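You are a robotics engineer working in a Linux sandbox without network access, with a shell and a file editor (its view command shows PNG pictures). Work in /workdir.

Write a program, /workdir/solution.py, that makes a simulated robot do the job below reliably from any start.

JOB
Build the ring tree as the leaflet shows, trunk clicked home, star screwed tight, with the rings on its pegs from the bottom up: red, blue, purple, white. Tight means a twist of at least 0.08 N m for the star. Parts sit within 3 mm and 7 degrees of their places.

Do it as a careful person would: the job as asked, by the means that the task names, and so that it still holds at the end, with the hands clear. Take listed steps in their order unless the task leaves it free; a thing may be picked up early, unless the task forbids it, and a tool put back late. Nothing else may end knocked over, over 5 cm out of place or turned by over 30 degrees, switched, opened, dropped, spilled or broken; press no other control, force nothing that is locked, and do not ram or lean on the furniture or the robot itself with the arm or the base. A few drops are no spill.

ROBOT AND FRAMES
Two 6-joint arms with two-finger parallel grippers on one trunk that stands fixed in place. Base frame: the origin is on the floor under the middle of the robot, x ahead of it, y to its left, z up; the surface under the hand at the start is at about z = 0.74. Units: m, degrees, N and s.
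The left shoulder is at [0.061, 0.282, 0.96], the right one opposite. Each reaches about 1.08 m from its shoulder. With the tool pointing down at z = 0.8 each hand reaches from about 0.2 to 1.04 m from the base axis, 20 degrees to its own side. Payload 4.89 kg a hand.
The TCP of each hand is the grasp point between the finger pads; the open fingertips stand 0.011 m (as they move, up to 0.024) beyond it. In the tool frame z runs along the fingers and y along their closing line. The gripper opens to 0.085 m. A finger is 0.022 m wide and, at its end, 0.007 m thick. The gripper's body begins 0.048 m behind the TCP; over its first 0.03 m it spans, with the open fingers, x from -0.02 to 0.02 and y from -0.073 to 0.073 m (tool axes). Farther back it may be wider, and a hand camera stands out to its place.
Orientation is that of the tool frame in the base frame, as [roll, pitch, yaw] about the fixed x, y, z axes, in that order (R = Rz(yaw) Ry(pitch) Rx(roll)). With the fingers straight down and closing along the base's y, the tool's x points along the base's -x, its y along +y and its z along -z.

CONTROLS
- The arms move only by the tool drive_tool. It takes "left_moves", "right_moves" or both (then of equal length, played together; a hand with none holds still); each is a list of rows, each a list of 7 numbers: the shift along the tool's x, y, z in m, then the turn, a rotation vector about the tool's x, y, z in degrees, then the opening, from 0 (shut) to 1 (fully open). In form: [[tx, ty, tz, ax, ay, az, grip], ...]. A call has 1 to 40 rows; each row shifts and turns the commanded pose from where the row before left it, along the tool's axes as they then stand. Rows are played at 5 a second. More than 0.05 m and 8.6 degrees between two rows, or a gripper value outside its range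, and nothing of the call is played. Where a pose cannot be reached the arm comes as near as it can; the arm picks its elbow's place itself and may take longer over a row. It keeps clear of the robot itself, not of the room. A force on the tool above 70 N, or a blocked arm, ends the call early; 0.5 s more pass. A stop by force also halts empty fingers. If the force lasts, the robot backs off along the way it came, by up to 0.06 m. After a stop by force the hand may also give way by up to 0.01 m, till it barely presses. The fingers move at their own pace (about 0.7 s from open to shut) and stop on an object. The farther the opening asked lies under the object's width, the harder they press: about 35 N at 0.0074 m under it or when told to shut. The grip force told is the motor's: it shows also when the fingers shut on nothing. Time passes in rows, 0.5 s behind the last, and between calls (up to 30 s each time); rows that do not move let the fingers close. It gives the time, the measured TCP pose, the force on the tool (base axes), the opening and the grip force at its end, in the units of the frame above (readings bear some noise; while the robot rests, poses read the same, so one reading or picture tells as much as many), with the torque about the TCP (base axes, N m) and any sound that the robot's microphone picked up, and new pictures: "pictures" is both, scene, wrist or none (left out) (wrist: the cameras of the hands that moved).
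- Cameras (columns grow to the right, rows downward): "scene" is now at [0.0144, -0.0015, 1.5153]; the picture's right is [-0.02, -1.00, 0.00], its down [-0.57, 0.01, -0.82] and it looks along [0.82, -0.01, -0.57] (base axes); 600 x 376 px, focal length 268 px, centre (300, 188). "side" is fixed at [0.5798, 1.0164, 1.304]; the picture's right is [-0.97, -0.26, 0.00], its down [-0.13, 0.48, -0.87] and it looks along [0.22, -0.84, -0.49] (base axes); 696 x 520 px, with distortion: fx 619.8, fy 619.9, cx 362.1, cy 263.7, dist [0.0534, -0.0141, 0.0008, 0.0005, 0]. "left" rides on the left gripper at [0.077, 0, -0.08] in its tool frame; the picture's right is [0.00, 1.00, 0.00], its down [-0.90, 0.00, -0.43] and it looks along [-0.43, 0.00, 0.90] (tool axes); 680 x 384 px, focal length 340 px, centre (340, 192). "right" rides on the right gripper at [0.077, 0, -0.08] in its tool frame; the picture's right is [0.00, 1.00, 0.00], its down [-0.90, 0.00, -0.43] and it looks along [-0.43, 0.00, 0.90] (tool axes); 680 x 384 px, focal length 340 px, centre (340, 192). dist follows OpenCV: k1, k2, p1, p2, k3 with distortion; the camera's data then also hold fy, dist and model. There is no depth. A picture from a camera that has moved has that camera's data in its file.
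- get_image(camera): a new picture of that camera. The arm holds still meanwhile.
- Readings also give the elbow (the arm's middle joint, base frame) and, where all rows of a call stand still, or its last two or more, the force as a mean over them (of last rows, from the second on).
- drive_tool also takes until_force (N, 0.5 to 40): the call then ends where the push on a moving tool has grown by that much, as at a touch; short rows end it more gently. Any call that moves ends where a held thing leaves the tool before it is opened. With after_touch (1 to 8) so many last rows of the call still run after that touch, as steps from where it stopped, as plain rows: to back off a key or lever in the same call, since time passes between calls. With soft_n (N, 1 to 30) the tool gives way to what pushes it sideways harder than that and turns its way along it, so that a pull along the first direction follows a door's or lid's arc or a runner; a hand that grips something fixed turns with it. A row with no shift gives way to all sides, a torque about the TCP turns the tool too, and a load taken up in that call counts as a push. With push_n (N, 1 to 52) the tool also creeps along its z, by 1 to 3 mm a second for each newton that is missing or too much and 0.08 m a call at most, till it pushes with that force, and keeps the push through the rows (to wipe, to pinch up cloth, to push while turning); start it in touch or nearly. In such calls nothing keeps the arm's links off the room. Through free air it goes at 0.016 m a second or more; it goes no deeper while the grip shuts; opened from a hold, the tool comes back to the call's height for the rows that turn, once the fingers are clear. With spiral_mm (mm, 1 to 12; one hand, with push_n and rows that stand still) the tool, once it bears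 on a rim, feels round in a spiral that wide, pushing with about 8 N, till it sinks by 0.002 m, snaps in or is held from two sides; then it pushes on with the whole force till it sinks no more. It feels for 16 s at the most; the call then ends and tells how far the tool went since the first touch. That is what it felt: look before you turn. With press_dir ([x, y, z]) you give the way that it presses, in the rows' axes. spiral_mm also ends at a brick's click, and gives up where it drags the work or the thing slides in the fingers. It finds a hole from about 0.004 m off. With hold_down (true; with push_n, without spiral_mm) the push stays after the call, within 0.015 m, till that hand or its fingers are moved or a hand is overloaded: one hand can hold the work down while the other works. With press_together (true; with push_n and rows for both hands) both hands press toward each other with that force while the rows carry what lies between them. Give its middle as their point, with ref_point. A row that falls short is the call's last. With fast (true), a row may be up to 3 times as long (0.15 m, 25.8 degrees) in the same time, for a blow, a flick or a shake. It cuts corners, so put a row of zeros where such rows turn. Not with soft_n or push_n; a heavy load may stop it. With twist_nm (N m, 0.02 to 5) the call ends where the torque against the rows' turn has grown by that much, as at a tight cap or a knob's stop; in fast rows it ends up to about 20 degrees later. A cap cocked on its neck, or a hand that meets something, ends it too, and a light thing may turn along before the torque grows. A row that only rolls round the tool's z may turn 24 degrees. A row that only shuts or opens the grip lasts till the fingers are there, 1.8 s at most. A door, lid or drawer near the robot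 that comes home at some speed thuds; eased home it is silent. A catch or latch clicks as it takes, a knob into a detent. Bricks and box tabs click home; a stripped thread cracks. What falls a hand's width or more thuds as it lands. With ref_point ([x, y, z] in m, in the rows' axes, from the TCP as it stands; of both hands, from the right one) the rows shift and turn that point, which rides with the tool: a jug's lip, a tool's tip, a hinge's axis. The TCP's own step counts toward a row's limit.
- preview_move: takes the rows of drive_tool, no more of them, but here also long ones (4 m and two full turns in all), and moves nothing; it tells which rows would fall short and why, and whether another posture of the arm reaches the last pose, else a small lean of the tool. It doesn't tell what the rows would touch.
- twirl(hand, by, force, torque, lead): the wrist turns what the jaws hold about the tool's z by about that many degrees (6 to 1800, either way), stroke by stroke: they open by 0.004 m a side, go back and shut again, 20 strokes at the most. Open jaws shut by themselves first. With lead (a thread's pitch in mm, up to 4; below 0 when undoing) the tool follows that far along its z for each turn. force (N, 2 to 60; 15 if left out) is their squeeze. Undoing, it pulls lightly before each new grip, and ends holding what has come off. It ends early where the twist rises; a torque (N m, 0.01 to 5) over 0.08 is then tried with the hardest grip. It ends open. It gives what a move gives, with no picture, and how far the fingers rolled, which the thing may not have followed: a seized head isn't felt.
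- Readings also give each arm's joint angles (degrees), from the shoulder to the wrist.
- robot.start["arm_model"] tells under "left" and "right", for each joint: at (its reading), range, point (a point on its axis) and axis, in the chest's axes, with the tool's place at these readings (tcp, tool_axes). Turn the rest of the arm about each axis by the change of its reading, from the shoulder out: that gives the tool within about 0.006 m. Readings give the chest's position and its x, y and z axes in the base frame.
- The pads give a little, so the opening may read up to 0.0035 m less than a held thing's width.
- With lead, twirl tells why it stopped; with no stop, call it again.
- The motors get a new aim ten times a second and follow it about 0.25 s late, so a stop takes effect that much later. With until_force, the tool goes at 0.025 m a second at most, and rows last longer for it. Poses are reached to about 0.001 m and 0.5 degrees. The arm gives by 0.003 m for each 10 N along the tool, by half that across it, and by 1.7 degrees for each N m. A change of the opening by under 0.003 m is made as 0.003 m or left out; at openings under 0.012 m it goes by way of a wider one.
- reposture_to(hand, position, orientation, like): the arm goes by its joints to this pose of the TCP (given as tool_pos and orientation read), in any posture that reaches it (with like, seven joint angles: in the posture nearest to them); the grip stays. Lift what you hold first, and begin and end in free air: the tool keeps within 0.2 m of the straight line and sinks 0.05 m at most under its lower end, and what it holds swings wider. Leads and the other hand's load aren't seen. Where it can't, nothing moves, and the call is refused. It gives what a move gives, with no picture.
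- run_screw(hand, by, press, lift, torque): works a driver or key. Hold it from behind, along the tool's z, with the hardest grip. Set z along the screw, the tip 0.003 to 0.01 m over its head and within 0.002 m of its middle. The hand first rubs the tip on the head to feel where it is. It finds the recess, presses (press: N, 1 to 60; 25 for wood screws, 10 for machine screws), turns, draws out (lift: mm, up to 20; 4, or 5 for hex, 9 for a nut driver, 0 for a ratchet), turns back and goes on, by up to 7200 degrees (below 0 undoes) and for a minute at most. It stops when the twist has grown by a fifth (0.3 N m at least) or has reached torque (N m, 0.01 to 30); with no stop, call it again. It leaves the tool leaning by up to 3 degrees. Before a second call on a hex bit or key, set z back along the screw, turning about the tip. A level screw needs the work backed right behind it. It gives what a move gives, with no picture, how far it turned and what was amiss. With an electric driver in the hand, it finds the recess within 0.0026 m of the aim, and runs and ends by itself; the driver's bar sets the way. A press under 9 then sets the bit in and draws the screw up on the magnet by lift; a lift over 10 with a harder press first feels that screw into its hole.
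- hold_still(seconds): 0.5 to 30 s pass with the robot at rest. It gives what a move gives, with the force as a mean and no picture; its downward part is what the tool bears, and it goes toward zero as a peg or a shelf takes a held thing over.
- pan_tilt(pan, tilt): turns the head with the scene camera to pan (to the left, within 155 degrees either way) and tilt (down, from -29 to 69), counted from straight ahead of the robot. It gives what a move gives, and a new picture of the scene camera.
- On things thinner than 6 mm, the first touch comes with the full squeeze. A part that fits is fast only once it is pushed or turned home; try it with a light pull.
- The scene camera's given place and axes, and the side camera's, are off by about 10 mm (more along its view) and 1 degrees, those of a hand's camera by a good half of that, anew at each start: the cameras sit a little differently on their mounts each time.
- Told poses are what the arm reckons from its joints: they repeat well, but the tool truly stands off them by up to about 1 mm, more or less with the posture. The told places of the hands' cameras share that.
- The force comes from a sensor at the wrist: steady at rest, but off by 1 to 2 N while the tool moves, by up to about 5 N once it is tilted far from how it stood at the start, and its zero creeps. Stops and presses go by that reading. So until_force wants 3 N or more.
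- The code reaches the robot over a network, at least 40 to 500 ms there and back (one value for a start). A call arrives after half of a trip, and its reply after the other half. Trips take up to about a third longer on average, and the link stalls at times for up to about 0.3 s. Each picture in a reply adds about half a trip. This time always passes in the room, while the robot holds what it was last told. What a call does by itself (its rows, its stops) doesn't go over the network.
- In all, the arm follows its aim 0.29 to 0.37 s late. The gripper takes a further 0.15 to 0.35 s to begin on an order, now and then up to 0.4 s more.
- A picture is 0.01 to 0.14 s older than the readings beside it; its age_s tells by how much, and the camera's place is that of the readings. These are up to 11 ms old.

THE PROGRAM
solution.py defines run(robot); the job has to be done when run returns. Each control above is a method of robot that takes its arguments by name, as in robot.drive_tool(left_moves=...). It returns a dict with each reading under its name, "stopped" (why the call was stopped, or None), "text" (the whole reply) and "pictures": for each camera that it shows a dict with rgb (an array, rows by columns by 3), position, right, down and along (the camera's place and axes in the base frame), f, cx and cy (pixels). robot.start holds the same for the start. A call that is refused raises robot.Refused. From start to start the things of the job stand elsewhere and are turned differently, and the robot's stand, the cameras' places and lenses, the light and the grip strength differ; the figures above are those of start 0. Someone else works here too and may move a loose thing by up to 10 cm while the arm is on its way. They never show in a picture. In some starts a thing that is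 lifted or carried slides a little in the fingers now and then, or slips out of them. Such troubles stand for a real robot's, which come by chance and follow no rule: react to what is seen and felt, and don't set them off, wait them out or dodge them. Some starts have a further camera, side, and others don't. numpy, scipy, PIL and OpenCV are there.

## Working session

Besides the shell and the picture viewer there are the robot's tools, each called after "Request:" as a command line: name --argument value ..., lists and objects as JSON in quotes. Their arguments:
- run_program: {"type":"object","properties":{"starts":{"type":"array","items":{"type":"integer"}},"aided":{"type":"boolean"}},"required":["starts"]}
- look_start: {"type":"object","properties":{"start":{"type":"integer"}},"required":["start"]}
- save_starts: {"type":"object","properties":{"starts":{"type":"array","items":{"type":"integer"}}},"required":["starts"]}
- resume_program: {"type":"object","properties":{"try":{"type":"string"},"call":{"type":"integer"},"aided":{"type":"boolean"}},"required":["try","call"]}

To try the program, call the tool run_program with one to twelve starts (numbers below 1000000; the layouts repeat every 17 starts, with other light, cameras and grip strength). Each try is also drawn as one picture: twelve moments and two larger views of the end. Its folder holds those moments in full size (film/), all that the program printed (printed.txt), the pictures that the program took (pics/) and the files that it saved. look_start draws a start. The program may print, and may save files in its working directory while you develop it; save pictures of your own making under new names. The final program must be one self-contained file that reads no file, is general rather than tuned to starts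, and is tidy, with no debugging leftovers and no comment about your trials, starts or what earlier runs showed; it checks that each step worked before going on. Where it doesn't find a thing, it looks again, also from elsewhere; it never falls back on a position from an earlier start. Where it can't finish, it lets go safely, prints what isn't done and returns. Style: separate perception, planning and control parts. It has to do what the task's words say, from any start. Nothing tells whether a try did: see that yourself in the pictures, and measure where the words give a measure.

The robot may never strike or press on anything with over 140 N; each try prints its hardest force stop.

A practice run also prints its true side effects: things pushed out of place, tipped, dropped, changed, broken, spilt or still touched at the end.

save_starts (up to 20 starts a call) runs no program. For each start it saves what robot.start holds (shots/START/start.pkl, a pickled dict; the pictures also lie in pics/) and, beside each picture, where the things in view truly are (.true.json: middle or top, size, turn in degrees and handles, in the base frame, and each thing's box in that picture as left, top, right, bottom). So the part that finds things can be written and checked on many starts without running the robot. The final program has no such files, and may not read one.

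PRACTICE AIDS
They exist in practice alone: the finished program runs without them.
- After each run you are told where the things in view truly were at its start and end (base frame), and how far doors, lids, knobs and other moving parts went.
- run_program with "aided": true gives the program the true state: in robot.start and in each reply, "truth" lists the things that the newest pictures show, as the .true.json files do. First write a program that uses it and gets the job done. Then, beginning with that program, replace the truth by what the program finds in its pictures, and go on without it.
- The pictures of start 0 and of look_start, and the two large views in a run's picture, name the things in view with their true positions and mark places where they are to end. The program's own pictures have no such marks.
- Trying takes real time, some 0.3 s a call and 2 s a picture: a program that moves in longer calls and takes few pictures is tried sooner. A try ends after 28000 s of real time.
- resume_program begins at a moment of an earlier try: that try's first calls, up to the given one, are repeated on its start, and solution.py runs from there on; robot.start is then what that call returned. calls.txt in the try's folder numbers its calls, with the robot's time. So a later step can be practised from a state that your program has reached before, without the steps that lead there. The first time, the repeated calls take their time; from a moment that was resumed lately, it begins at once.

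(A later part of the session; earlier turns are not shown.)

```bash
cd /workdir && cat src/p3_planning.py
```

```text
# ======================================================================================
# 3. Planning
# ======================================================================================

# ---- the arms

SIDES = {"left": 1, "right": -1}
UPPER_ARM, FOREARM, WRIST_OFFSET, WRIST_DROP, HAND_LENGTH = 0.425, 0.392, 0.134, 0.1, 0.242
JOINTS_LOW = np.array([-100, -60, 16, -55, 22, -168])
JOINTS_HIGH = np.array([100, 100, 155, 262, 158, 168])
LINK_RADII = np.array([0.06, 0.06, 0.048, 0.045, 0.045, 0.042])


def arm_origin(side):
    return np.array([0.06, 0.42 * SIDES[side], 0.96])


def arm_at(side, joints):
    """The tool's pose for these joint angles, and the two ends of each link."""
    sign = SIDES[side]
    swing, shoulder, elbow, pitch, yaw, roll = np.radians(joints)
    ahead = np.array([math.cos(swing), -sign * math.sin(swing), 0])
    inward = sign * np.array([ahead[1], -ahead[0], 0])
    slope = shoulder + elbow - pitch
    drop = math.cos(slope) * ahead - math.sin(slope) * UP
    fingers = (-math.sin(slope) * ahead - math.cos(slope) * UP) * math.sin(yaw) + inward * math.cos(yaw)
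    x_axis = -drop * math.cos(roll) + sign * np.cross(fingers, drop) * math.sin(roll)
    origin = arm_origin(side)
    at_elbow = origin + UPPER_ARM * (math.sin(shoulder) * ahead + math.cos(shoulder) * UP)
    wrist_1 = at_elbow + FOREARM * (math.sin(shoulder + elbow) * ahead + math.cos(shoulder + elbow) * UP)
    wrist_2 = wrist_1 + WRIST_OFFSET * inward
    wrist_3 = wrist_2 + WRIST_DROP * drop
    links = [(origin + 0.138 * inward, at_elbow + 0.138 * inward), (at_elbow + 0.16 * inward, at_elbow - 0.02 * inward),
             (at_elbow, wrist_1), (wrist_1 - 0.03 * inward, wrist_2), (wrist_2 - 0.03 * drop, wrist_3),
             (wrist_3 - 0.03 * fingers, wrist_3 + 0.11 * fingers)]
    tool = make_pose(wrist_3 + HAND_LENGTH * fingers, np.c_[x_axis, np.cross(fingers, x_axis), fingers])
    return tool, np.array(links)


def joints_for(side, tool, leeway=0.0):
    """The joint angles that bring the tool there, or None. Leeway lets them come nearer to their limits."""
    sign, fingers = SIDES[side], tool[:3, 2]
    reach = tool[:3, 3] - HAND_LENGTH * fingers - arm_origin(side)
    heading = math.atan2(reach[1], reach[0]) + sign * math.asin(min(1.0, WRIST_OFFSET / math.hypot(*reach[:2])))
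    ahead = np.array([math.cos(heading), math.sin(heading), 0])
    slope = math.atan2(-fingers @ ahead, -fingers[2])
    drop = math.cos(slope) * ahead - math.sin(slope) * UP
    out, up = (reach - WRIST_DROP * drop) @ ahead, reach[2] - WRIST_DROP * drop[2]
    cosine = (out ** 2 + up ** 2 - UPPER_ARM ** 2 - FOREARM ** 2) / (2 * UPPER_ARM * FOREARM)
    if abs(cosine) > 1:
        return None
    elbow = math.acos(cosine)
    shoulder = math.atan2(out, up) - math.atan2(FOREARM * math.sin(elbow), UPPER_ARM + FOREARM * cosine)
    yaw = math.acos(min(1.0, max(-1.0, sign * (fingers[0] * ahead[1] - fingers[1] * ahead[0]))))
    roll = math.atan2(-sign * tool[:3, 1] @ drop, -tool[:3, 0] @ drop)
    joints = np.degrees([-sign * heading, shoulder, elbow, shoulder + elbow - slope, yaw, roll])
    return joints if np.all((joints > JOINTS_LOW - leeway) & (joints < JOINTS_HIGH + leeway)) else None


def strain(joints):
    """A cost for postures near a stretched elbow, a straight wrist or the end of the roll."""
    return float(ramp(joints[2], 40, 16) + ramp(abs(joints[4] - 90), 40, 68) + ramp(abs(joints[5]), 130, 168)
                 + abs(joints[5]) / 600)


def between(start, end, share):
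    """A pose on the straight line from start to end."""
    swing = Rotation.from_matrix(start[:3, :3].T @ end[:3, :3]).as_rotvec()
    return make_pose(start[:3, 3] + share * (end[:3, 3] - start[:3, 3]),
                     start[:3, :3] @ Rotation.from_rotvec(share * swing).as_matrix())


# ---- clearance

TIGHT, ROOMY, AMPLE = 0.003, 0.012, 0.03
LEEWAY = 6.0
FINGER_BOXES = 4


@cache
def hand_boxes(opening):
    """Middles, half sizes and corners of the boxes that make up the hand."""
    boxes = np.array(finger_boxes(opening) + BODY_BOXES)
    corners = np.concatenate([list(itertools.product(*box.T)) for box in boxes])
    return boxes.mean(axis=1), (boxes[:, 1] - boxes[:, 0]) / 2, corners


def gap_to_hand(points, opening, first_box=0):
    """The least distance from points in the tool frame to the hand."""
    middles, halves, corners = hand_boxes(round(opening, 3))
    points = points[np.all((points > corners.min(axis=0) - AMPLE) & (points < corners.max(axis=0) + AMPLE), axis=1)]
    outside = np.maximum(np.abs(points[:, None] - middles[first_box:]) - halves[first_box:], 0)
    return math.sqrt(np.einsum("ijk,ijk->ij", outside, outside).min(initial=AMPLE ** 2))


def gap_to_links(points, radii, links, link_radii):
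    along = links[:, 1] - links[:, 0]
    offsets = points[:, None] - links[:, 0]
    shares = np.clip(np.einsum("ijk,jk->ij", offsets, along) / np.sum(along ** 2, axis=1), 0, 1)
    gaps = np.linalg.norm(offsets - shares[..., None] * along, axis=2) - link_radii - np.reshape(radii, (-1, 1))
    return gaps.min(initial=AMPLE)


class Space:
    """The room that one arm has, among the parts, the table, the leaflet and the other arm."""

    def __init__(self, side, points, leaflet, other_joints=None, floor=TABLE_Z):
        self.side, self.floor = side, floor
        self.to_leaflet = inverse(leaflet @ turn("y", LEAFLET_LEAN))
        self.points = np.concatenate([points, np.zeros((1, 3))])
        self.index = cKDTree(self.points)
        self.coarse = thinned(self.points, 0.012)
        self.other, self.other_radii = np.zeros((0, 3)), np.zeros(0)
        if other_joints is not None:
            links, radii = self._with_hand(*arm_at(other_side(side), other_joints))
            shares = np.linspace(0, 1, 9)[:, None, None]
            self.other = (links[:, 0] + shares * (links[:, 1] - links[:, 0])).reshape(-1, 3)
            self.other_radii = np.tile(radii, len(shares)) + 0.015

    @staticmethod
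    def _with_hand(tool, links):
        hand = apply(tool, [(0.02, 0, -0.09), (0, 0, -0.05)])
        return np.concatenate([links, hand[None]]), np.r_[LINK_RADII, 0.085]

    def _gap_to_room(self, points, radii=0.0):
        """The gap to the walls and to the leaflet, which leans back behind the parts."""
        local = apply(self.to_leaflet, points)
        leaflet = np.maximum(-local[:, 0], np.abs(local[:, 1]) - LEAFLET_WIDTH / 2 - 0.025) - 0.004
        return np.min(np.minimum(leaflet, np.minimum(points[:, 1] - ROOM_Y[0], ROOM_Y[1] - points[:, 1])) - radii)

    def gap(self, joints, opening, load=None, low=False):
        """The least gap round the arm, the hand and its load (points in the tool frame), up to AMPLE.

        With low, the fingers may come down to the table.
        """
        tool, links = arm_at(self.side, joints)
        corners = apply(tool, hand_boxes(round(opening, 3))[2])
        ends, radii = links[2:].reshape(-1, 3), np.repeat(LINK_RADII[2:], 2)
        near = self.points[self.index.query_ball_point(apply(tool, (0.02, 0, -0.05)), 0.15)]
        gaps = [gap_to_hand(apply(inverse(tool), near), opening),
                gap_to_links(self.coarse, 0.006, links[2:], LINK_RADII[2:]),
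                gap_to_links(self.other, self.other_radii, *self._with_hand(tool, links)),
                self._gap_to_room(corners), self._gap_to_room(ends, radii),
                np.min(ends[:, 2] - radii) - self.floor - 0.01,
                corners[8 * FINGER_BOXES:, 2].min() - self.floor - 0.003,
                AMPLE if low and corners[:, 2].min() > self.floor + 0.0005 else corners[:, 2].min() - self.floor]
        if load is not None:
            points = apply(tool, load)
            gaps += [self.index.query(points, distance_upper_bound=AMPLE + 0.002)[0].min() - 0.002,
                     points[:, 2].min() - self.floor, self._gap_to_room(points),
                     np.min(np.linalg.norm(points[::8, None] - self.other, axis=2) - self.other_radii, initial=AMPLE),
                     gap_to_links(points, 0.0, links[:5], LINK_RADII[:5])]
        return float(min(gaps))

    def gap_at(self, tool, opening, load=None, leeway=0.0):
        joints = joints_for(self.side, tool, leeway)
        return -1.0 if joints is None else self.gap(joints, opening, load)

    def gap_along(self, start, end, opening, leeway=0.0, least=TIGHT):
        """The narrowest gap on a straight line, or the first under the least; negative if the arm can't follow."""
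        narrowest, previous = AMPLE, None
        for share in np.linspace(0, 1, 2 + int(distance(start, end) / 0.012)):
            joints = joints_for(self.side, between(start, end, share), leeway)
            if joints is None or (previous is not None and np.abs(joints - previous).max() > 30):
                return -1.0
            narrowest, previous = min(narrowest, self.gap(joints, opening, low=True)), joints
            if narrowest < least:
                break
        return narrowest

    def way_out(self, tool, opening, leeway=0.0, least=TIGHT):
        """A free pose in a straight line up or back from the tool's, and the gap on the way; or None."""
        for direction in (UP, UP - tool[:3, 2], -tool[:3, 2]):
            end = shift(*(0.07 * unit(direction))) @ tool
            if self.gap_at(end, opening, leeway=leeway) >= ROOMY:
                gap = self.gap_along(tool, end, opening, leeway, least)
                if gap >= least:
                    return end, gap
        return None

    # ---- routes through free air

    def _travel(self, a, b):
        """About how far the fastest point of the hand goes between two postures."""
        return float(np.linalg.norm(np.radians(a - b) * (0.8, 0.8, 0.5, 0.3, 0.3, 0.15)))

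    def _passable(self, a, b, opening, load, needed):
        count = 2 + int(self._travel(a, b) / 0.015)
        shares = sorted(np.arange(1, count) / count, key=lambda share: abs(share - 0.5))
        return all(self.gap(a + share * (b - a), opening, load) >= needed for share in shares[::3] + shares)

    def _waypoints(self, start, goal, tries):
        """Postures to route by: over and short of both ends, then scattered ones between them."""
        ends = [arm_at(self.side, joints)[0] for joints in (start, goal)]
        ends.append(arm_at(self.side, (start + goal) / 2)[0])
        inward = [unit((arm_origin(self.side) - tool[:3, 3]) * (1, 1, 0)) for tool in ends]
        moves = [(0.05, 0), (0.12, 0.02), (0.2, 0.05), (0.3, 0.08), (0.03, 0.1), (0.15, 0.18), (0.3, 0.22)]
        poses = [shift(*(up * UP + back * toward)) @ tool for tool, toward in zip(ends, inward) for up, back in moves]
        nodes = [joints for joints in (joints_for(self.side, pose) for pose in poses) if joints is not None]
        scatter = np.random.default_rng(tries)
        for _ in range(tries):
            joints = start + scatter.random(6) * (goal - start) + scatter.normal((0, -15, 0, 0, 0, 0), 18)
            nodes.append(np.clip(joints, JOINTS_LOW, JOINTS_HIGH))
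        return nodes

    def route(self, start, goal, opening, load=None):
        """The postures to pass, in straight lines of the joints, from start to goal; or None."""
        at_ends = min(self.gap(start, opening, load), self.gap(goal, opening, load))
        needed = min(0.02, 0.8 * at_ends, at_ends - 0.001)
        for tries in (0, 60):
            nodes = [start, goal] + [joints for joints in self._waypoints(start, goal, tries)
                                     if self.gap(joints, opening, load) >= 0.02]
            queue, came_from = [(0.0, 0.0, 0, 0)], {}
            while queue and 1 not in came_from:
                _, cost, node, parent = heapq.heappop(queue)
                if node in came_from or not self._passable(nodes[parent], nodes[node], opening, load, needed):
                    continue
                came_from[node] = parent
                for following in set(range(len(nodes))) - set(came_from):
                    further = cost + self._travel(nodes[node], nodes[following]) + 0.05
                    heapq.heappush(queue, (further + self._travel(nodes[following], goal), further, following, node))
            if 1 in came_from:
                path = [1]
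                while path[-1] != 0:
                    path.append(came_from[path[-1]])
                return [nodes[node] for node in reversed(path)]
        return None


def other_side(side):
    return "right" if side == "left" else "left"


def viewpoints(space, mount, target, reach, slants, azimuths, load=None):
    """Tool poses from which the camera sees the target from that far, slanted from the vertical; easiest first."""
    options = []
    for slant, azimuth, roll in itertools.product(slants, azimuths, (0, 180)):
        camera = shift(*target) @ aim(azimuth, slant, roll) @ turn("z", 90) @ shift(z=-reach)
        tool = camera @ inverse(mount)
        joints = joints_for(space.side, tool)
        if joints is not None and space.gap(joints, FULL_OPENING, load) >= AMPLE - 1e-6:
            options.append((strain(joints) + abs(180 - lean(tool)) / 90 + 0.1 * slants.index(slant), tool))
    return [tool for _, tool in sorted(options, key=lambda option: option[0])]
```

```bash
cd /workdir && cat src/p4_grasps.py
```

```text
# ---- grasps

@dataclass(eq=False)
class Grasp:
    pose: np.ndarray
    width: float
    cost: float
    opening: float


def pinch(width, bottom, top, tilt, roll=0, cost=0.0, frame=np.eye(4)):
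    """A grasp on a frame's z axis between two heights, with the tool tilted toward its x."""
    tool, tip = aim(0, tilt, roll), fingertip(width)
    pad = apply(tool, [(x, 0, tip - back) for x in np.linspace(-PAD_HALF_WIDTH, PAD_HALF_WIDTH, 12)
                       for back in np.linspace(0, PAD_LENGTH, 20)])
    height = bottom - pad[:, 2].min()
    pose = frame @ shift(-pad[pad[:, 2] + height <= top, 0].mean(), 0, height) @ tool
    return Grasp(pose, width, cost + abs(tilt) / 60 + roll / 900, min(FULL_OPENING, width + 0.018))


def centred(tool, nominal):
    """The tool's pose in a part's frame, once the pads have drawn the part to their middle."""
    miss = inverse(nominal) @ tool
    return nominal @ shift(miss[0, 3], 0, miss[2, 3]) @ turn("y", math.degrees(math.asin(miss[0, 2])))


def bough_grasps(kind):
    """Across the plate, or else by a peg to draw a far bough nearer."""
    options = [pinch(0.03, 0.002, PLATE_HEIGHT, tilt, roll, offset / 0.07, shift(-offset))
               for offset in (0, 0.012, 0.025, 0.04, 0.055) if offset < BOUGH_LENGTHS[kind] / 2 - 0.02
               for tilt, roll in ((0, 0), (15, 0), (28, 0), (40, 0), (0, 180), (20, 180), (40, 180))]
    return options + [pinch(0.0164, 0.0115, 0.019, 40, roll, 4 + abs(swing) / 40, shift(x) @ turn("z", 90 + swing))
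                      for x in peg_offsets(kind) for swing in (0, -20, 20, -40, 40) for roll in (0, 180)]


def trunk_grasps():
    """Across the trunk, with the tool square to it or pointing toward its foot."""
    return [pinch(0.014, 0.002, 0.014, tilt, roll, abs(along - 0.09) / 0.1 - tilt / 36 + 1 - roll / 450,
                  inverse(lying("trunk")) @ shift(along - TRUNK_LENGTH / 2) @ turn("z", 180))
            for along in (0.09, 0.115, 0.14, 0.17, 0.195) for tilt in (0, 22, 45) for roll in (0, 180)]


def star_grasps():
    """By its sides, to turn it round or stand it up; and by its faces, from above, to screw it on."""
    sideways = [pinch(0.031, 0.002, 0.016, tilt, roll, 0.5, inverse(lying("star")) @ shift(-0.012) @ turn("z", 180))
                for tilt in (48, 38, 25, 0, -25, -45) for roll in (0, 180)]
    return sideways + [pinch(0.0088, 0.031, 0.06, 0)]


@cache
def grasps_of(kind):
    """The ways to hold a part, with the tool's pose in the part's frame; the easiest first."""
    if kind == "base":
        options = [pinch(0.048, 0.023, SOCKET_TOP, tilt, roll) for tilt in (0, 20, 35, 48) for roll in (0, 180)]
    elif kind == "bead":
        options = [pinch(0.032, 0.006, BEAD_HEIGHT, tilt, roll) for tilt in (0, 22, 40, 47) for roll in (0, 180)]
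    elif kind == "ring":
        options = [pinch(0.0232, 0.002, 0.0095, tilt, roll) for tilt in (0, 15, 28, 42) for roll in (0, 180)]
    else:
        options = {"trunk": trunk_grasps, "star": star_grasps}.get(kind, lambda: bough_grasps(kind))()
    skin = shape_of(kind).skin
    return sorted((grasp for grasp in options
                   if gap_to_hand(apply(inverse(grasp.pose), skin), grasp.opening, FINGER_BOXES) > 0.005),
                  key=lambda grasp: grasp.cost)


# ---- the leaflet's steps

HOVER, STAGING = 0.012, 0.05


@dataclass(eq=False)
class Seat:
    """Where a part is to go: onto a host, which it first meets at the height entry, or onto the table."""
    kind: str
    place: np.ndarray
    entry: float = 0.0
    host: Part = None

    @property
    def pose(self):
        return self.place if self.host is None else self.host.pose @ self.place

    @property
    def screws(self):
        return self.kind == "star" and self.host is not None

    @property
    def turns(self):
        return symmetries("ring" if self.screws else self.kind)

    @property
    def grasps(self):
        return [grasp for grasp in grasps_of(self.kind) if not self.screws or lean(grasp.pose) > 179]


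@dataclass(frozen=True)
class Step:
    """A part to go on the base, on the trunk at a level, or on a bough's peg (level 0 or 1)."""
    kind: str
    host: str
    level: int = 0
    colour: str = ""

    def __str__(self):
        return f"{self.colour} {self.kind} on the {self.host}".strip()

    def seat(self, tree):
        host = next(part for part in tree if part.kind == self.host)
        if self.kind == "trunk":
            return Seat(self.kind, shift(z=SOCKET_FLOOR), SOCKET_TOP - SOCKET_FLOOR, host)
        if self.kind == "ring":
            peg = shift(peg_offsets(self.host)[self.level], 0, PLATE_HEIGHT)
            return Seat(self.kind, peg, PEG_TOP - PLATE_HEIGHT, host)
        height = SOCKET_TOP - SOCKET_FLOOR + self.level * (BEAD_HEIGHT + PLATE_HEIGHT)
        height += BEAD_HEIGHT * (self.kind in BOUGH_LENGTHS)
        return Seat(self.kind, shift(z=height) @ turn("z", 90 * self.level), TRUNK_LENGTH + STUD_LENGTH - height, host)


def leaflet_steps():
    yield Step("trunk", "base")
    for level, bough in enumerate(BOUGH_LENGTHS):
        yield Step("bead", "trunk", level)
        yield Step(bough, "trunk", level)
        yield from (Step("ring", bough, peg, RING_COLOURS[level]) for peg in range(len(peg_offsets(bough))))
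    yield Step("star", "trunk", len(BOUGH_LENGTHS))


STEPS = list(leaflet_steps())


# ---- moving a part to a seat

@dataclass(eq=False)
class Plan:
    """A hand takes a part, turned by twin, from the approach pose on, and puts it on its seat, turned by turned."""
    part: Part
    seat: Seat
    cost: float
    side: str
    grasp: Grasp
    twin: np.ndarray
    approach: np.ndarray
    turned: np.ndarray


def crowding(gap):
    return 1.5 * float(ramp(gap, 0.008, TIGHT))


def best_option(options, rate):
    """The cheapest of (cost, option), once rate has added its cost to each; rate gives None for a bad one."""
    best = None
    for cost, option in sorted(options, key=lambda entry: entry[0]):
        if best and best[0] <= cost:
            break
        rated = rate(option)
        if rated and (best is None or cost + rated[0] < best[0]):
            best = (cost + rated[0], option, *rated[1:])
    return best


def cheapest(plans):
    return min((plan for plan in plans if plan), key=lambda plan: plan.cost, default=None)


def plan_pick(space, part, grasp):
    """The best way to close this grasp on a part: (cost, its twin turn, the pose to approach from), or None."""
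    options = []
    for twin in symmetries(part.kind, flipped=True):
        tool = part.pose @ twin @ grasp.pose
        joints = joints_for(space.side, tool) if tool[2, 2] < -0.3 and abs(tool[2, 1]) < 0.15 else None
        if joints is not None:
            options.append((strain(joints), twin))

    def rate(twin):
        way = space.way_out(part.pose @ twin @ grasp.pose, grasp.opening)
        return way and (crowding(way[1]), way[0])

    return best_option(options, rate)


def plan_place(space, seat, grasp):
    """The best way to lower a part held with this grasp onto its seat: (cost, its turn there), or None."""
    options = []
    for turned in seat.turns:
        tool = seat.pose @ turned @ grasp.pose
        ends = [joints_for(space.side, raised(tool, height)) for height in (0, seat.entry + STAGING)]
        if tool[2, 2] < 0.05 and all(joints is not None for joints in ends):
            options.append((max(map(strain, ends)), turned))

    def rate(turned):
        tool = seat.pose @ turned @ grasp.pose
        gap = space.gap_along(tool, raised(tool, seat.entry + STAGING), grasp.opening)
        return gap >= TIGHT and space.way_out(tool, grasp.opening) and (crowding(gap),)

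    return best_option(options, rate)


def parked(side):
    return joints_for(side, shift(0.38, 0.40 if side == "left" else -0.34, 1.10) @ aim(0, 0))


@dataclass(eq=False)
class Scene:
    """The tree so far, the loose parts, the leaflet, and the area of the table that the parts were laid out on."""
    tree: list
    loose: list
    leaflet: np.ndarray
    area: ConvexHull

    def space(self, side, without=None, seat=None, other_joints=None):
        """The room for an arm, leaving out a part that it holds and what lies right under its seat."""
        points = np.concatenate([part.skin for part in self.tree + self.loose if part is not without] + [np.zeros((0, 3))])
        if seat is not None and seat.host is not None:
            local = apply(inverse(seat.pose), points)
            points = points[(local[:, 2] > 0.001) | (np.linalg.norm(local[:, :2], axis=1) > 0.035)]
        return Space(side, points, self.leaflet, parked(other_side(side)) if other_joints is None else other_joints)

    def changed(self, part, pose):
        """This scene with a part moved, and the part as it then is."""
        moved = replace(part, pose=pose)
        tree, loose = ([moved if other is part else other for other in parts] for parts in (self.tree, self.loose))
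        return replace(self, tree=tree, loose=loose), moved

    def after(self, step, part):
        """This scene once a step is done with that part."""
        return replace(self, tree=[*self.tree, Part(step.kind, step.seat(self.tree).pose)],
                       loose=[other for other in self.loose if other is not part])

    def has(self, step):
        """Whether the part of a step is on the tree."""
        return len(self.tree) > STEPS.index(step) + 1

    def parts_for(self, step):
        """The loose parts that would do for a step, nearest to the tree first."""
        return sorted((part for part in self.loose if (part.kind, part.colour) == (step.kind, step.colour)),
                      key=lambda part: distance(part.pose, self.tree[0].pose))

    def picker(self, part):
        space = cache(lambda side: self.space(side, part))
        return cache(lambda side, grasp: plan_pick(space(side), part, grasp))

    def placer(self, part, seat):
        space = cache(lambda side: self.space(side, part, seat))
        return cache(lambda side, grasp: plan_place(space(side), seat, grasp))

    def direct(self, part, seat, pick=None, place=None):
        """The best plan that takes a part to its seat in one go, or None."""
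        pick, place = pick or self.picker(part), place or self.placer(part, seat)

        def rate(hold):
            return pick(*hold) and place(*hold) and (pick(*hold)[0] + place(*hold)[0],)

        best = best_option(holds(seat.grasps), rate)
        return best and Plan(part, seat, best[0], *best[1], *pick(*best[1])[1:], place(*best[1])[1])

    def spots(self, footprint):
        """The points of a grid at which a footprint lies within the area."""
        low, high, edges = self.area.min_bound, self.area.max_bound, self.area.equations
        spots = np.mgrid[low[0]:high[0]:0.015, low[1]:high[1]:0.015].reshape(2, -1).T
        return spots[((spots[:, None] + footprint) @ edges[:, :2].T + edges[:, 2]).max(axis=(1, 2)) < 0.005]

    def free_places(self, part, rest, tree):
        """Poses in which a part would rest on a free spot of the table, clear of that tree too; the handiest first."""
        others = cKDTree(np.concatenate([other.skin[:, :2] for other in tree + self.tree + self.loose if other is not part]))
        options = []
        for yaw in range(0, 360 // len(symmetries(part.kind)) if lean(rest) < 1 else 360, 30):
            footprint = thinned(apply(turn("z", yaw) @ rest, part.shape.skin) * (1, 1, 0), 0.015)[:, :2]
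            spots = self.spots(footprint)
            gaps = np.minimum(others.query(spots[:, None] + footprint, distance_upper_bound=0.05)[0].min(axis=1), 0.05)
            costs = (np.abs(spots[:, 0] - 0.7) + 0.3 * np.linalg.norm(spots - part.middle[:2], axis=1) - 4 * gaps
                     + 0.2 * ramp(np.linalg.norm(spots - tree[0].middle[:2], axis=1), 0.25, 0.1))
            options += [(costs[k], yaw, spots[k]) for k in np.flatnonzero(gaps > 0.022)]
        tried = []
        for _, yaw, spot in sorted(options, key=lambda option: option[0]):
            if all(yaw != other_yaw or np.linalg.norm(spot - other) > 0.05 for other_yaw, other in tried):
                tried.append((yaw, spot))
                yield on_table(*spot, yaw) @ rest

    def relay(self, part, seat, later=None, stages=1):
        """The best plan that puts a part down where it can be taken on to its seat in the later scene; or None."""
        later = later or self
        pick, place, plans = self.picker(part), later.placer(part, seat), []
        if not (any(pick(*hold) for _, hold in holds(grasps_of(part.kind)))
                and any(place(*hold) for _, hold in holds(seat.grasps))):
            return None
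        rest = np.eye(4) if seat.screws and stages == 1 else lying(part.kind)
        for pose in itertools.islice(self.free_places(part, rest, later.tree), 80):
            plan = self.direct(part, Seat(part.kind, pose), pick)
            scene, moved = later.changed(part, pose)
            onward = plan and (scene.direct(moved, seat, place=place) if stages == 1 else scene.relay(moved, seat))
            if onward:
                plans.append(replace(plan, cost=plan.cost + onward.cost + 1))
            if len(plans) * stages >= 5:
                break
        return cheapest(plans)

    def plan(self, step):
        """The next move toward a step: one that does it, or one that lays its part ready; or None."""
        seat, parts = step.seat(self.tree), self.parts_for(step)
        plans = [self.direct(part, seat) for part in parts]
        easy = [plan for plan in plans if plan and plan.cost < cheapest(plans).cost + 0.8]
        if easy and easy[0].cost < 3.5:
            return easy[0]
        return (cheapest([*plans, *(self.relay(part, seat) for part in parts[:2])])
                or cheapest(self.relay(part, seat, stages=2) for part in parts[:1]))

    # ---- looking ahead

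    def in_the_way(self, site):
        """The loose parts that lie where the base would stand."""
        return [part for part in self.loose if np.linalg.norm(part.skin[:, :2] - site[:2, 3], axis=1).min() < 0.083]

    def within_reach(self, part):
        pick = self.picker(part)
        return any(pick(*hold) and pick(*hold)[0] < 1.5 for _, hold in holds(grasps_of(part.kind)))

    def timely_move(self, site):
        """A plan for a part that the tree, growing on that site, would put out of reach; or None."""
        scene, covered = self.changed(self.tree[0], site)[0], self.in_the_way(site)
        for step in STEPS:
            parts = scene.parts_for(step)
            part = next((part for part in parts if part not in covered and scene.within_reach(part)), None)
            if parts and not part:
                part, seat = parts[0], step.seat(scene.tree)
                plan = self.relay(part, seat, scene) or self.relay(part, seat, scene, stages=2)
                if plan:
                    return plan
            scene = scene.after(step, part)
        return None

    def hardship(self, site):
        """How awkward the seats of a tree on that site would be to reach; infinite if one can't be."""
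        covered = self.in_the_way(site)
        scenes = [replace(self, tree=[Part("base", site)], loose=[part for part in self.loose if part not in covered])]
        for step in STEPS[:-1]:
            scenes.append(scenes[-1].after(step, next(iter(scenes[-1].parts_for(step)), None)))
        total = 0.0
        for step, scene in zip(STEPS[::-1], scenes[::-1]):
            seat = step.seat(scene.tree)
            place = scene.placer(next(iter(scene.parts_for(step)), None), seat)
            best = best_option(holds(seat.grasps), lambda hold: place(*hold))
            if best is None:
                return math.inf
            total += best[0]
        return total

    def site(self):
        """The base's pose for building, its x along the longest bough: where it is, or else near by; or None."""
        base = self.tree[0].pose
        sites = [shift(*(spot - base[:2, 3])) @ base for spot in self.spots(0.07 * circle(12))]
        sites = [site for site in sites if any(
            joints_for(side, raised(site, 0.415) @ aim(bearing(site[:3, 3] - arm_origin(side)) - bearing(site[:3, 0]), 0))
            is not None for side in SIDES)]
        sites.sort(key=lambda site: distance(site, base) + 0.08 * len(self.in_the_way(site)))
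        for site in [base, *sites[:40:2]]:
            hardship, site = min(((self.hardship(option), option) for option in (site, site @ turn("z", 90))),
                                 key=lambda entry: entry[0])
            if hardship < math.inf:
                return site
        return None


def holds(grasps):
    return [(grasp.cost, (side, grasp)) for grasp in grasps for side in SIDES]
```

```bash
cd /workdir && cat src/p5_control.py dev_log.py dev_e1.py dev_e2.py lg.sh
```

```text
# ======================================================================================
# 4. Control
# ======================================================================================

class Trouble(Exception):
    """A step didn't work out."""


class Hand:
    """Moves one arm, and keeps track of where it was told to be."""

    MOST_ROWS = 40

    def __init__(self, robot, side):
        self.robot, self.side = robot, side
        self.reply = robot.start
        self.mount = NOMINAL_MOUNT
        self.reading_error = np.zeros(3)
        self.pose = self.measured_pose
        self.opening = self.width
        self.sounds = []

    @property
    def measured_pose(self):
        rotation = Rotation.from_euler("xyz", self.reply[self.side + "_orientation"], degrees=True)
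        return make_pose(self.reply[self.side + "_tool_pos"] - self.reading_error, rotation.as_matrix())

    @property
    def height(self):
        return self.measured_pose[2, 3]

    @property
    def width(self):
        return self.reply[self.side + "_width"]

    @property
    def force(self):
        return np.array(self.reply[self.side + "_ft_force"])

    @property
    def torque(self):
        return np.array(self.reply[self.side + "_ft_torque"])

    @property
    def joints(self):
        return np.delete(self.reply[self.side + "_joint angles"], 2)

    def play(self, poses, **options):
        """Drives the tool through the poses, one to a row; tells why it was stopped, if it was."""
        for first in range(0, len(poses), self.MOST_ROWS):
            rows, pose = [], self.pose
            for following in poses[first:first + self.MOST_ROWS]:
                step, pose = inverse(pose) @ following, following
                swing = Rotation.from_matrix(step[:3, :3]).as_rotvec(degrees=True)
                rows.append([*map(float, step[:3, 3]), *map(float, swing), min(1.0, self.opening / FULL_OPENING)])
            self.reply = self.robot.drive_tool(**{self.side + "_moves": rows}, **options)
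            stopped, self.pose = self.reply["stopped"], pose
            self.sounds += str(self.reply.get("heard") or "").replace(",", " ").split()
            if distance(pose, self.measured_pose) > 0.025 and "push_n" not in options:
                stopped = stopped or "the arm fell short"
            if stopped or "push_n" in options or "soft_n" in options:
                self.pose = self.measured_pose
            if stopped:
                return stopped
        return None

    @staticmethod
    def _eased(pose_at, stride):
        """Poses along a curve that start and end gently, with no row longer than the stride."""
        for count in itertools.count(3):
            poses = [pose_at(share * share * (3 - 2 * share)) for share in np.linspace(0, 1, count + 1)]
            if all(distance(a, b) < stride and angle_between(a, b) < 8 for a, b in zip(poses, poses[1:])):
                return poses[1:]

    def _sweep(self, poses):
        stopped = self.play(poses + poses[-1:])
        if stopped:
            raise Trouble(f"a move of the {self.side} hand was stopped: {stopped}")
        if distance(self.pose, self.measured_pose) > 0.002:
            self.pose = self.measured_pose

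    def travel(self, postures, stride):
        """Passes through the postures in free air."""
        poses = []
        for a, b in zip(postures, postures[1:]):
            poses += self._eased(lambda share: arm_at(self.side, a + share * (b - a))[0], stride)
        self._sweep(poses)

    def slide(self, goal, stride=0.02):
        """Goes in a straight line through free air."""
        self._sweep(self._eased(lambda share: between(self.pose, goal, share), stride))

    def feel(self, goal, force, crawl=0.0, **options):
        """Goes in a straight line, the last stretch at a crawl; tells whether it met that much force."""
        length = max(distance(self.pose, goal), angle_between(self.pose, goal) / 400, 1e-4)
        crawl = min(crawl, length)
        marks = np.r_[np.linspace(0, length - crawl, 1 + math.ceil((length - crawl) / 0.01))[1:],
                      np.linspace(length - crawl, length, 1 + math.ceil(crawl / 0.0012))[1:]]
        return bool(self.play([between(self.pose, goal, mark / length) for mark in marks], until_force=force, **options))

    def press(self, force, seconds, **options):
        """Pushes straight down with that force."""
        down = [float(value) for value in -self.pose[2, :3]]
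        self.play([self.pose] * round(5 * seconds), push_n=force, press_dir=down, **options)

    def spin(self, centre, degrees, stride, **options):
        """Turns the tool clockwise round a vertical axis; tells why it was stopped, if it was."""
        angles = np.linspace(0, degrees, 1 + math.ceil(abs(degrees) / stride))[1:]
        return self.play([shift(*centre) @ turn("z", -angle) @ shift(*-centre) @ self.pose for angle in angles], **options)

    def grip(self, opening):
        self.opening = max(0.0, opening)
        self.play([self.pose] * 2)

    def look(self):
        """Takes a picture. The camera's place tells the tool's pose more steadily than the readings do."""
        view = View(self.robot.get_image(camera=self.side)["pictures"][self.side], self.width, self.mount)
        self.reading_error = self.reply[self.side + "_tool_pos"] - view.tool[:3, 3]
        self.pose = view.tool
        return view


# ---- development hooks
import pickle as _pk, time as _time, traceback as _tb
_LOG = open("log.txt", "w", buffering=1)
_VIEWS, _FITS, _T = [], [], [0.0]
np.set_printoptions(precision=4, suppress=True, linewidth=200)
def say(*a): print("%6.1f" % _T[0], *a, file=_LOG)
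def _delta(a, b):
    return "d(mm)=%s r=%s" % (((b[:3, 3] - a[:3, 3]) * 1000).round(1), Rotation.from_matrix(b[:3, :3] @ a[:3, :3].T).as_rotvec(degrees=True).round(1))
_look = Hand.look
def _look2(self):
    before = self.pose; v = _look(self); v.number = len(_VIEWS); v.truth = _LAST[0].get('truth')
    _VIEWS.append({k: x for k, x in v.__dict__.items() if k != "rgb"}); cv2.imwrite("v%03d.png" % v.number, v.rgb[..., ::-1])
    say("   look", self.side[0], "v%d" % v.number, "call", _CALLS[0], _delta(before, v.tool), "re", (self.reading_error * 1000).round(1), "w", self.width)
    return v
Hand.look = _look2
_CALLS, _LAST = [0], [None]
_init = Hand.__init__
class _Counting:
    def __init__(s, r): s.r = r
    def __getattr__(s, n):
        a = getattr(s.r, n)
        if n in ("drive_tool", "get_image", "hold_still", "twirl", "pan_tilt"):
            def f(**k):
                _CALLS[0] += 1
                _LAST[0] = a(**k)
                return _LAST[0]
            return f
        return a
def _init2(self, robot, side): _init(self, _Counting(robot), side)
Hand.__init__ = _init2
_play = Hand.play
def _play2(self, poses, **o):
    goal = poses[-1]; r = _play(self, poses, **o); _T[0] = self.reply["time_s"]
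    extra = {k: v for k, v in self.reply.items() if not k.startswith(("left", "right", "chest", "head")) and k not in ("time_s", "text", "pictures", "stopped", "truth", "taken", "stops so far") and not k.startswith("stopped in") and v}
    if r or o or extra or len(poses) == 2:
        say("   play", self.side[0], len(poses), {k: v for k, v in o.items() if k != "press_dir"}, "stop:", r and r.replace("stopped in ", "").replace("the force on the tool changed by as much as was asked", "TOUCH").split(";")[0], "off", ((self.measured_pose - goal)[:3, 3] * 1000).round(1), "z %.4f" % (self.height - TABLE_Z), "F", self.force.round(1), "Tz %.3f" % self.torque[2], "j6 %.0f" % self.joints[5], "w", self.width, extra or "")
    return r
Hand.play = _play2
def _wrap_fit(name, pose_of, kinds_of):
    f = globals()[name]
    def g(*a, **k):
        views = a[0] if isinstance(a[0], list) else [a[0]]
        before = pose_of(a).copy(); fit = f(*a, **k)
        if _QUIET[0] == 0:
            pieces = kinds_of(a, before)
            say("  ", name, pieces[0][0], "v", [v.number for v in views], "sc %.2f sn %.2f n %d" % (fit.score, fit.snug, fit.edges), _delta(before, fit.pose))
            _FITS.append((name, [(v.number, v.mount) for v in views], pieces, before, fit.pose, fit.score))
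        return fit
    globals()[name] = g
_QUIET = [0]
_sightings = sightings
def sightings(*a, **k):
    _QUIET[0] += 1
    try: return _sightings(*a, **k)
    finally: _QUIET[0] -= 1
_wrap_fit("locate", lambda a: a[2], lambda a, b: [(a[1], np.eye(4))])
_wrap_fit("follow_load", lambda a: a[2], lambda a, b: [(a[1], np.eye(4))])
_wrap_fit("follow_tree", lambda a: a[1][0].pose, lambda a, b: [(p.kind, inverse(b) @ p.pose) for p in a[1]])
_wrap_fit("follow_bough", lambda a: a[1].pose, lambda a, b: [(a[1].kind, np.eye(4))])
_find_parts = find_parts
def find_parts(views, *a, **k):
    r = _find_parts(views, *a, **k)
    say("FOUND v", [v.number for v in views], len(r), "; ".join("%s %.3f %.3f s%.2f" % (p.kind, *p.middle[:2], p.score) + (" %s" % p.colour_votes.round(0) if p.kind == "ring" else "") for p in r))
    return r
_pick = Bench.pick
def _pick2(self, plan):
    g = plan.grasp
    keep_state(self, "s%03d" % _CALLS[0])
    say("PICK", plan.part.name, plan.part.middle[:2].round(3), plan.side, "tilt", round(180 - lean(g.pose)), "cam", "low" if g.pose[2, 0] <= 1e-6 else "high", "at", g.pose[:3, 3].round(3), "cost %.1f" % plan.cost, "to", plan.seat.host.kind if plan.seat.host else plan.seat.pose[:2, 3].round(3), "call", _CALLS[0])
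    return _pick(self, plan)
Bench.pick = _pick2
_tinit = Trouble.__init__
def _tinit2(self, *a):
    Exception.__init__(self, *a); say("TROUBLE", *a)
Trouble.__init__ = _tinit2
def _save(bench=None):
    _pk.dump((_VIEWS, _FITS), open("fits.pkl", "wb"))
def keep_state(bench, name):
    s = bench.scene
    _pk.dump(dict(tree=[(p.kind, p.pose, p.colour, p.colour_votes, p.score) for p in s.tree], loose=[(p.kind, p.pose, p.colour, p.colour_votes, p.score) for p in s.loose], leaflet=s.leaflet, area=s.area.points, mounts={k: h.mount for k, h in bench.hands.items()}, sounds={k: h.sounds for k, h in bench.hands.items()}, calls=_CALLS[0]), open(name + ".pkl", "wb"))
def load_state(bench, path):
    d, s = _pk.load(open(path, "rb")), bench.scene
    s.tree, s.loose = ([Part(k, p, sc, v, c) for k, p, c, v, sc in d[n]] for n in ("tree", "loose"))
    s.leaflet, s.area = d["leaflet"], ConvexHull(d["area"])
    for k, h in bench.hands.items(): h.mount, h.sounds = d["mounts"][k], d["sounds"][k]
    _CALLS[0] = d["calls"]

def _check2(self, view, part, _f=Bench.check_between_fingers):
    say("   between", part.kind, "%.2f" % search(view, alone(part.kind), part.pose, 0.002, (0,), self.things(part), view.camera[:3, :2].T).score)
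    return _f(self, view, part)
Bench.check_between_fingers = _check2

def run(robot):
    job = Job(robot); b, s = job.bench, job.scene
    try:
        b.first_survey()
        job.persist(job.prepare)
        for step in STEPS[:-1]:
            job.persist(job.advance, step)
        while not (plan := s.plan(STEPS[-1])).seat.host:
            b.carry_out(plan)
        keep_state(b, "star"); say("STAR ready at call", _CALLS[0])
    except Exception:
        say(_tb.format_exc())
    _save()

def run(robot):
    job = Job(robot); b, s = job.bench, job.scene
    try:
        load_state(b, "/workdir/runs/015_start1/star.pkl")
        plan = s.plan(STEPS[-1]); b.pick(plan)
        seat, hand = plan.seat, b.load.hand
        b.line_up(seat, plan.turned)
        goal = seat.pose @ plan.turned @ b.load.grasp.pose; say("goal z %.4f" % (goal[2, 3] - TABLE_Z))
        hand.feel(goal, 4, 0.02); v = hand.look()
        centre = hand.pose[:3, 3].copy()
        hand.spin(centre, 90, 10, push_n=4, twist_nm=0.1)
        z = hand.height
        for k in range(20):
            hand.grip(0.07)
            back = make_pose((*centre[:2], z), (turn("z", 180) @ hand.pose)[:3, :3])
            hand.spin(centre, -180, 23); hand.look(); hand.slide(back)
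            hand.grip(0)
            angles = np.linspace(0, 180, 19)[1:]
            stopped = hand.play([shift(*centre) @ shift(z=-a / 360000) @ turn("z", -a) @ shift(*-centre) @ hand.pose for a in angles], twist_nm=0.1)
            z -= 0.0005
            if stopped: break
        say(hand.reply["text"])
        def state(tag):
            v = hand.look(); t = [t for t in v.truth if t["name"] == "tree base"]
            say(tag, "yaw %.1f" % bearing(v.tool[:3, 0]), "T", hand.torque, "F", hand.force, "w", hand.width, t and t[0]["yaw"], hand.sounds)
        state("stop")
        for k in range(8):
            hand.spin(centre, 2, 1); state("more")
        for k in range(4):
            hand.spin(centre, 5, 1, push_n=25); state("pushed")
    except Exception:
        say(_tb.format_exc())
    _save()
#!/bin/bash
# brief log: picks, troubles, stops, notable fits
awk '/PICK|TROUBLE|STAR|Trace|Error|heard|END|SEAT/ {print; next} /TOUCH|spiral|overload|short/ {print; next} /follow_load/ { if ($0 !~ /d\(mm\)=\[ *-?0\.[0-9]? +-?0\.[0-9]? +-?0\.[0-9]? *\]/) print; next } /FOUND/ {print substr($0,1,60)}' runs/$1/log.txt | sed 's/{.until_force.: /{/; s/ (left hand)//; s/ (right hand)//; s/   */ /g; s/ Tz.*w / w /' | cut -c1-${2:-150}
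```

```bash
cd /workdir && ls runs && grep -v "look\|follow" runs/017_start1/log.txt | tail -62 | cut -c1-230
```

```text
002_start0
003_start0
004_start0
005_start0
005_start1
005_start2
005_start3
005_start4
005_start5
006_start12
006_start14
006_start15
006_start7
006_start9
007_start1
008_start1
009_start1
010_start1
011_start1
012_start1
013_start1
014_start1
015_start1
016_start1
017_start1
1317.5    play l 2 {} stop: None off [-0.1  0.1  0.4] z 0.3001 F [-1.1  0.1  0.5] Tz 0.020 j6 -89 w 0.0704 
1324.0    play l 2 {} stop: None off [-0.1 -0.2  0.3] z 0.3000 F [-0.7  0.1  0.5] Tz 0.000 j6 91 w 0.01 
1328.4    play l 18 {'twist_nm': 0.1} stop: None off [-0.1 -0.   0.3] z 0.2995 F [-0.9 -0.6  0.4] Tz 0.020 j6 -89 w 0.01 
1330.4    play l 2 {} stop: None off [0.3 0.2 0.4] z 0.2996 F [-0.6 -0.1  0.9] Tz 0.000 j6 -89 w 0.0704 
1337.1    play l 2 {} stop: None off [-0.3 -0.3  1. ] z 0.3002 F [-2.8  0.   0.8] Tz 0.000 j6 91 w 0.01 
1341.5    play l 18 {'twist_nm': 0.1} stop: None off [-0.7 -0.2  0.9] z 0.2996 F [-1.7  2.6  0.8] Tz 0.020 j6 -89 w 0.01 
1343.5    play l 2 {} stop: None off [-0.8 -0.3  0.9] z 0.2996 F [-0.6  0.   0.7] Tz 0.010 j6 -89 w 0.0704 
1350.2    play l 2 {} stop: None off [-0.  -0.2 -0.3] z 0.2984 F [-1.7  0.1  0.4] Tz 0.010 j6 91 w 0.01 
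1354.6    play l 18 {'twist_nm': 0.1} stop: None off [-0.3  0.  -0.2] z 0.2980 F [-0.9  0.3  0.8] Tz 0.010 j6 -89 w 0.01 
1356.7    play l 2 {} stop: None off [-0.2  0.   0.2] z 0.2984 F [-0.6 -0.2  0.8] Tz 0.010 j6 -89 w 0.07 
1363.1    play l 2 {} stop: None off [-0.2 -0.2  0.1] z 0.2983 F [-3.1 -0.4  1. ] Tz -0.010 j6 91 w 0.01 
1367.5    play l 18 {'twist_nm': 0.1} stop: None off [ 0.1 -0.1  0.2] z 0.2979 F [-3.9  1.2  1.1] Tz 0.030 j6 -89 w 0.01 
1369.8    play l 2 {} stop: None off [ 1.  -0.1  0.4] z 0.2981 F [-0.4  0.4  0.6] Tz -0.010 j6 -89 w 0.0696 
1376.4    play l 2 {} stop: None off [-0.4 -0.6 -0.2] z 0.2975 F [-2.2 -0.3  1.1] Tz 0.020 j6 91 w 0.01 
1379.1    play l 18 {'twist_nm': 0.1} stop: row 10 (left hand): the torque grew by the amount asked off [-0.7 -0.5  0.1] z 0.2973 F [-1.5  0.1  1. ] Tz -0.120 j6 12 w 0.01 
1379.1 time_s: 1379.1
left_tool_pos: [0.7639, 0.2467, 1.0377]
left_orientation: [-179.9, -0.3, -171.6]
left_ft_force: [-1.5, 0.1, 1.0]
left_ft_torque: [0.01, -0.12, -0.12]
left_width: 0.01
left_grip_force: 23.0
left_joint angles: [3.1, 31.8, 0.0, 64.2, 95.7, 89.9, 11.5]
left_elbow: [0.2829, 0.4011, 1.3211]
right_tool_pos: [0.3812, -0.3418, 1.0992]
right_orientation: [179.6, -0.1, -179.8]
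right_ft_force: [0.0, -0.7, 0.4]
right_ft_torque: [0.11, -0.01, 0.0]
right_width: 0.0488
right_grip_force: 0.1
right_joint angles: [-10.5, -26.5, 0.0, 116.3, 89.6, 89.7, -10.7]
right_elbow: [-0.125, -0.3792, 1.34]
left joints allow a turn about the tool's z of: [180.0, -160.0]
chest position: [0.0, -0.0002, 0.96]
chest axes: [[1.0, 0.0, 0.0], [0.0, 1.0, 0.0], [0.0, 0.0, 1.0]]
head pan, tilt: [11.8, 45.8]
stopped in row 10 (left hand): the torque grew by the amount asked; the commanded pose is now the measured one
1379.1 stop yaw -171.7 T [ 0.01 -0.12 -0.12] F [-1.5  0.1  1. ] w 0.01 28.0 ['snap', 'thud', 'thud']
1380.7    play l 2 {} stop: None off [-0.1  0.1  0. ] z 0.2973 F [-0.8 -0.3  1. ] Tz 0.150 j6 10 w 0.01 
1380.7 more yaw -173.1 T [ 0.03 -0.09  0.15] F [-0.8 -0.3  1. ] w 0.01 28.0 ['snap', 'thud', 'thud']
1382.3    play l 2 {} stop: None off [-0.1 -0.   0. ] z 0.2974 F [-0.7 -0.2  0.7] Tz 0.140 j6 8 w 0.01 
1382.3 more yaw -175.0 T [ 0.02 -0.09  0.14] F [-0.7 -0.2  0.7] w 0.01 28.0 ['snap', 'thud', 'thud']
1383.9    play l 2 {} stop: None off [-0.  -0.  -0.1] z 0.2969 F [-0.8 -0.3  0.8] Tz 0.170 j6 6 w 0.01 
1383.9 more yaw -177.0 T [ 0.04 -0.1   0.17] F [-0.8 -0.3  0.8] w 0.01 28.0 ['snap', 'thud', 'thud']
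1385.5    play l 2 {} stop: None off [-0. -0.  0.] z 0.2972 F [-0.3 -0.5  1.2] Tz 0.170 j6 4 w 0.01 
1385.5 more yaw -179.2 T [ 0.06 -0.05  0.17] F [-0.3 -0.5  1.2] w 0.01 28.0 ['snap', 'thud', 'thud']
1387.1    play l 2 {} stop: None off [-0. -0.  0.] z 0.2972 F [-0.7 -0.2  0.7] Tz 0.170 j6 2 w 0.01 
1387.1 more yaw 178.7 T [ 0.   -0.08  0.17] F [-0.7 -0.2  0.7] w 0.01 28.0 ['snap', 'thud', 'thud']
1388.7    play l 2 {} stop: None off [-0. -0.  0.] z 0.2972 F [-0.3 -0.3  0.7] Tz 0.420 j6 1 w 0.0104 
1388.7 more yaw 177.5 T [ 0.   -0.03  0.42] F [-0.3 -0.3  0.7] w 0.0104 28.0 ['snap', 'thud', 'thud']
1390.3    play l 2 {} stop: None off [ 0.1  0.1 -0.2] z 0.2967 F [-0.4 -0.8  1.2] Tz 0.580 j6 -1 w 0.0108 
1390.3 more yaw 175.7 T [ 0.06 -0.05  0.58] F [-0.4 -0.8  1.2] w 0.0108 28.0 ['snap', 'thud', 'thud']
1391.9    play l 2 {} stop: None off [ 0.1 -0.   0. ] z 0.2970 F [-0.3 -0.2  0.6] Tz 0.630 j6 -3 w 0.0116 
1391.9 more yaw 173.6 T [-0.01 -0.06  0.63] F [-0.3 -0.2  0.6] w 0.0116 28.0 ['snap', 'thud', 'thud']
1394.1    play l 5 {'push_n': 25} stop: None off [ 0.6  0.1 -3.6] z 0.2934 F [-3.4  0.3 20.9] Tz 0.580 j6 -8 w 0.0136 
1394.1 pushed yaw 168.7 T [ 0.04 -0.01  0.58] F [-3.4  0.3 20.9] w 0.0136 28.0 ['snap', 'thud', 'thud']
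1396.3    play l 5 {'push_n': 25} stop: None off [ 0.4 -0.2 -5.4] z 0.2881 F [-3.2  0.4 23.2] Tz 0.640 j6 -13 w 0.0156 
1396.3 pushed yaw 163.5 T [ 0.01 -0.05  0.64] F [-3.2  0.4 23.2] w 0.0156 28.0 ['snap', 'thud', 'thud']
1398.5    play l 5 {'push_n': 25} stop: None off [-0.2 -0.  -1.9] z 0.2861 F [-0.8  0.4 23.8] Tz 0.710 j6 -18 w 0.018 
1398.5 pushed yaw 158.7 T [ 0.1  -0.11  0.71] F [-0.8  0.4 23.8] w 0.018 28.0 ['snap', 'thud', 'thud']
1400.7    play l 5 {'push_n': 25} stop: None off [ 0.1 -0.3 -1.3] z 0.2851 F [-1.1  0.  22.4] Tz 0.710 j6 -23 w 0.0204 
1400.7 pushed yaw 153.9 T [-0.03 -0.2   0.71] F [-1.1  0.  22.4] w 0.0204 28.0 ['snap', 'thud', 'thud']
```

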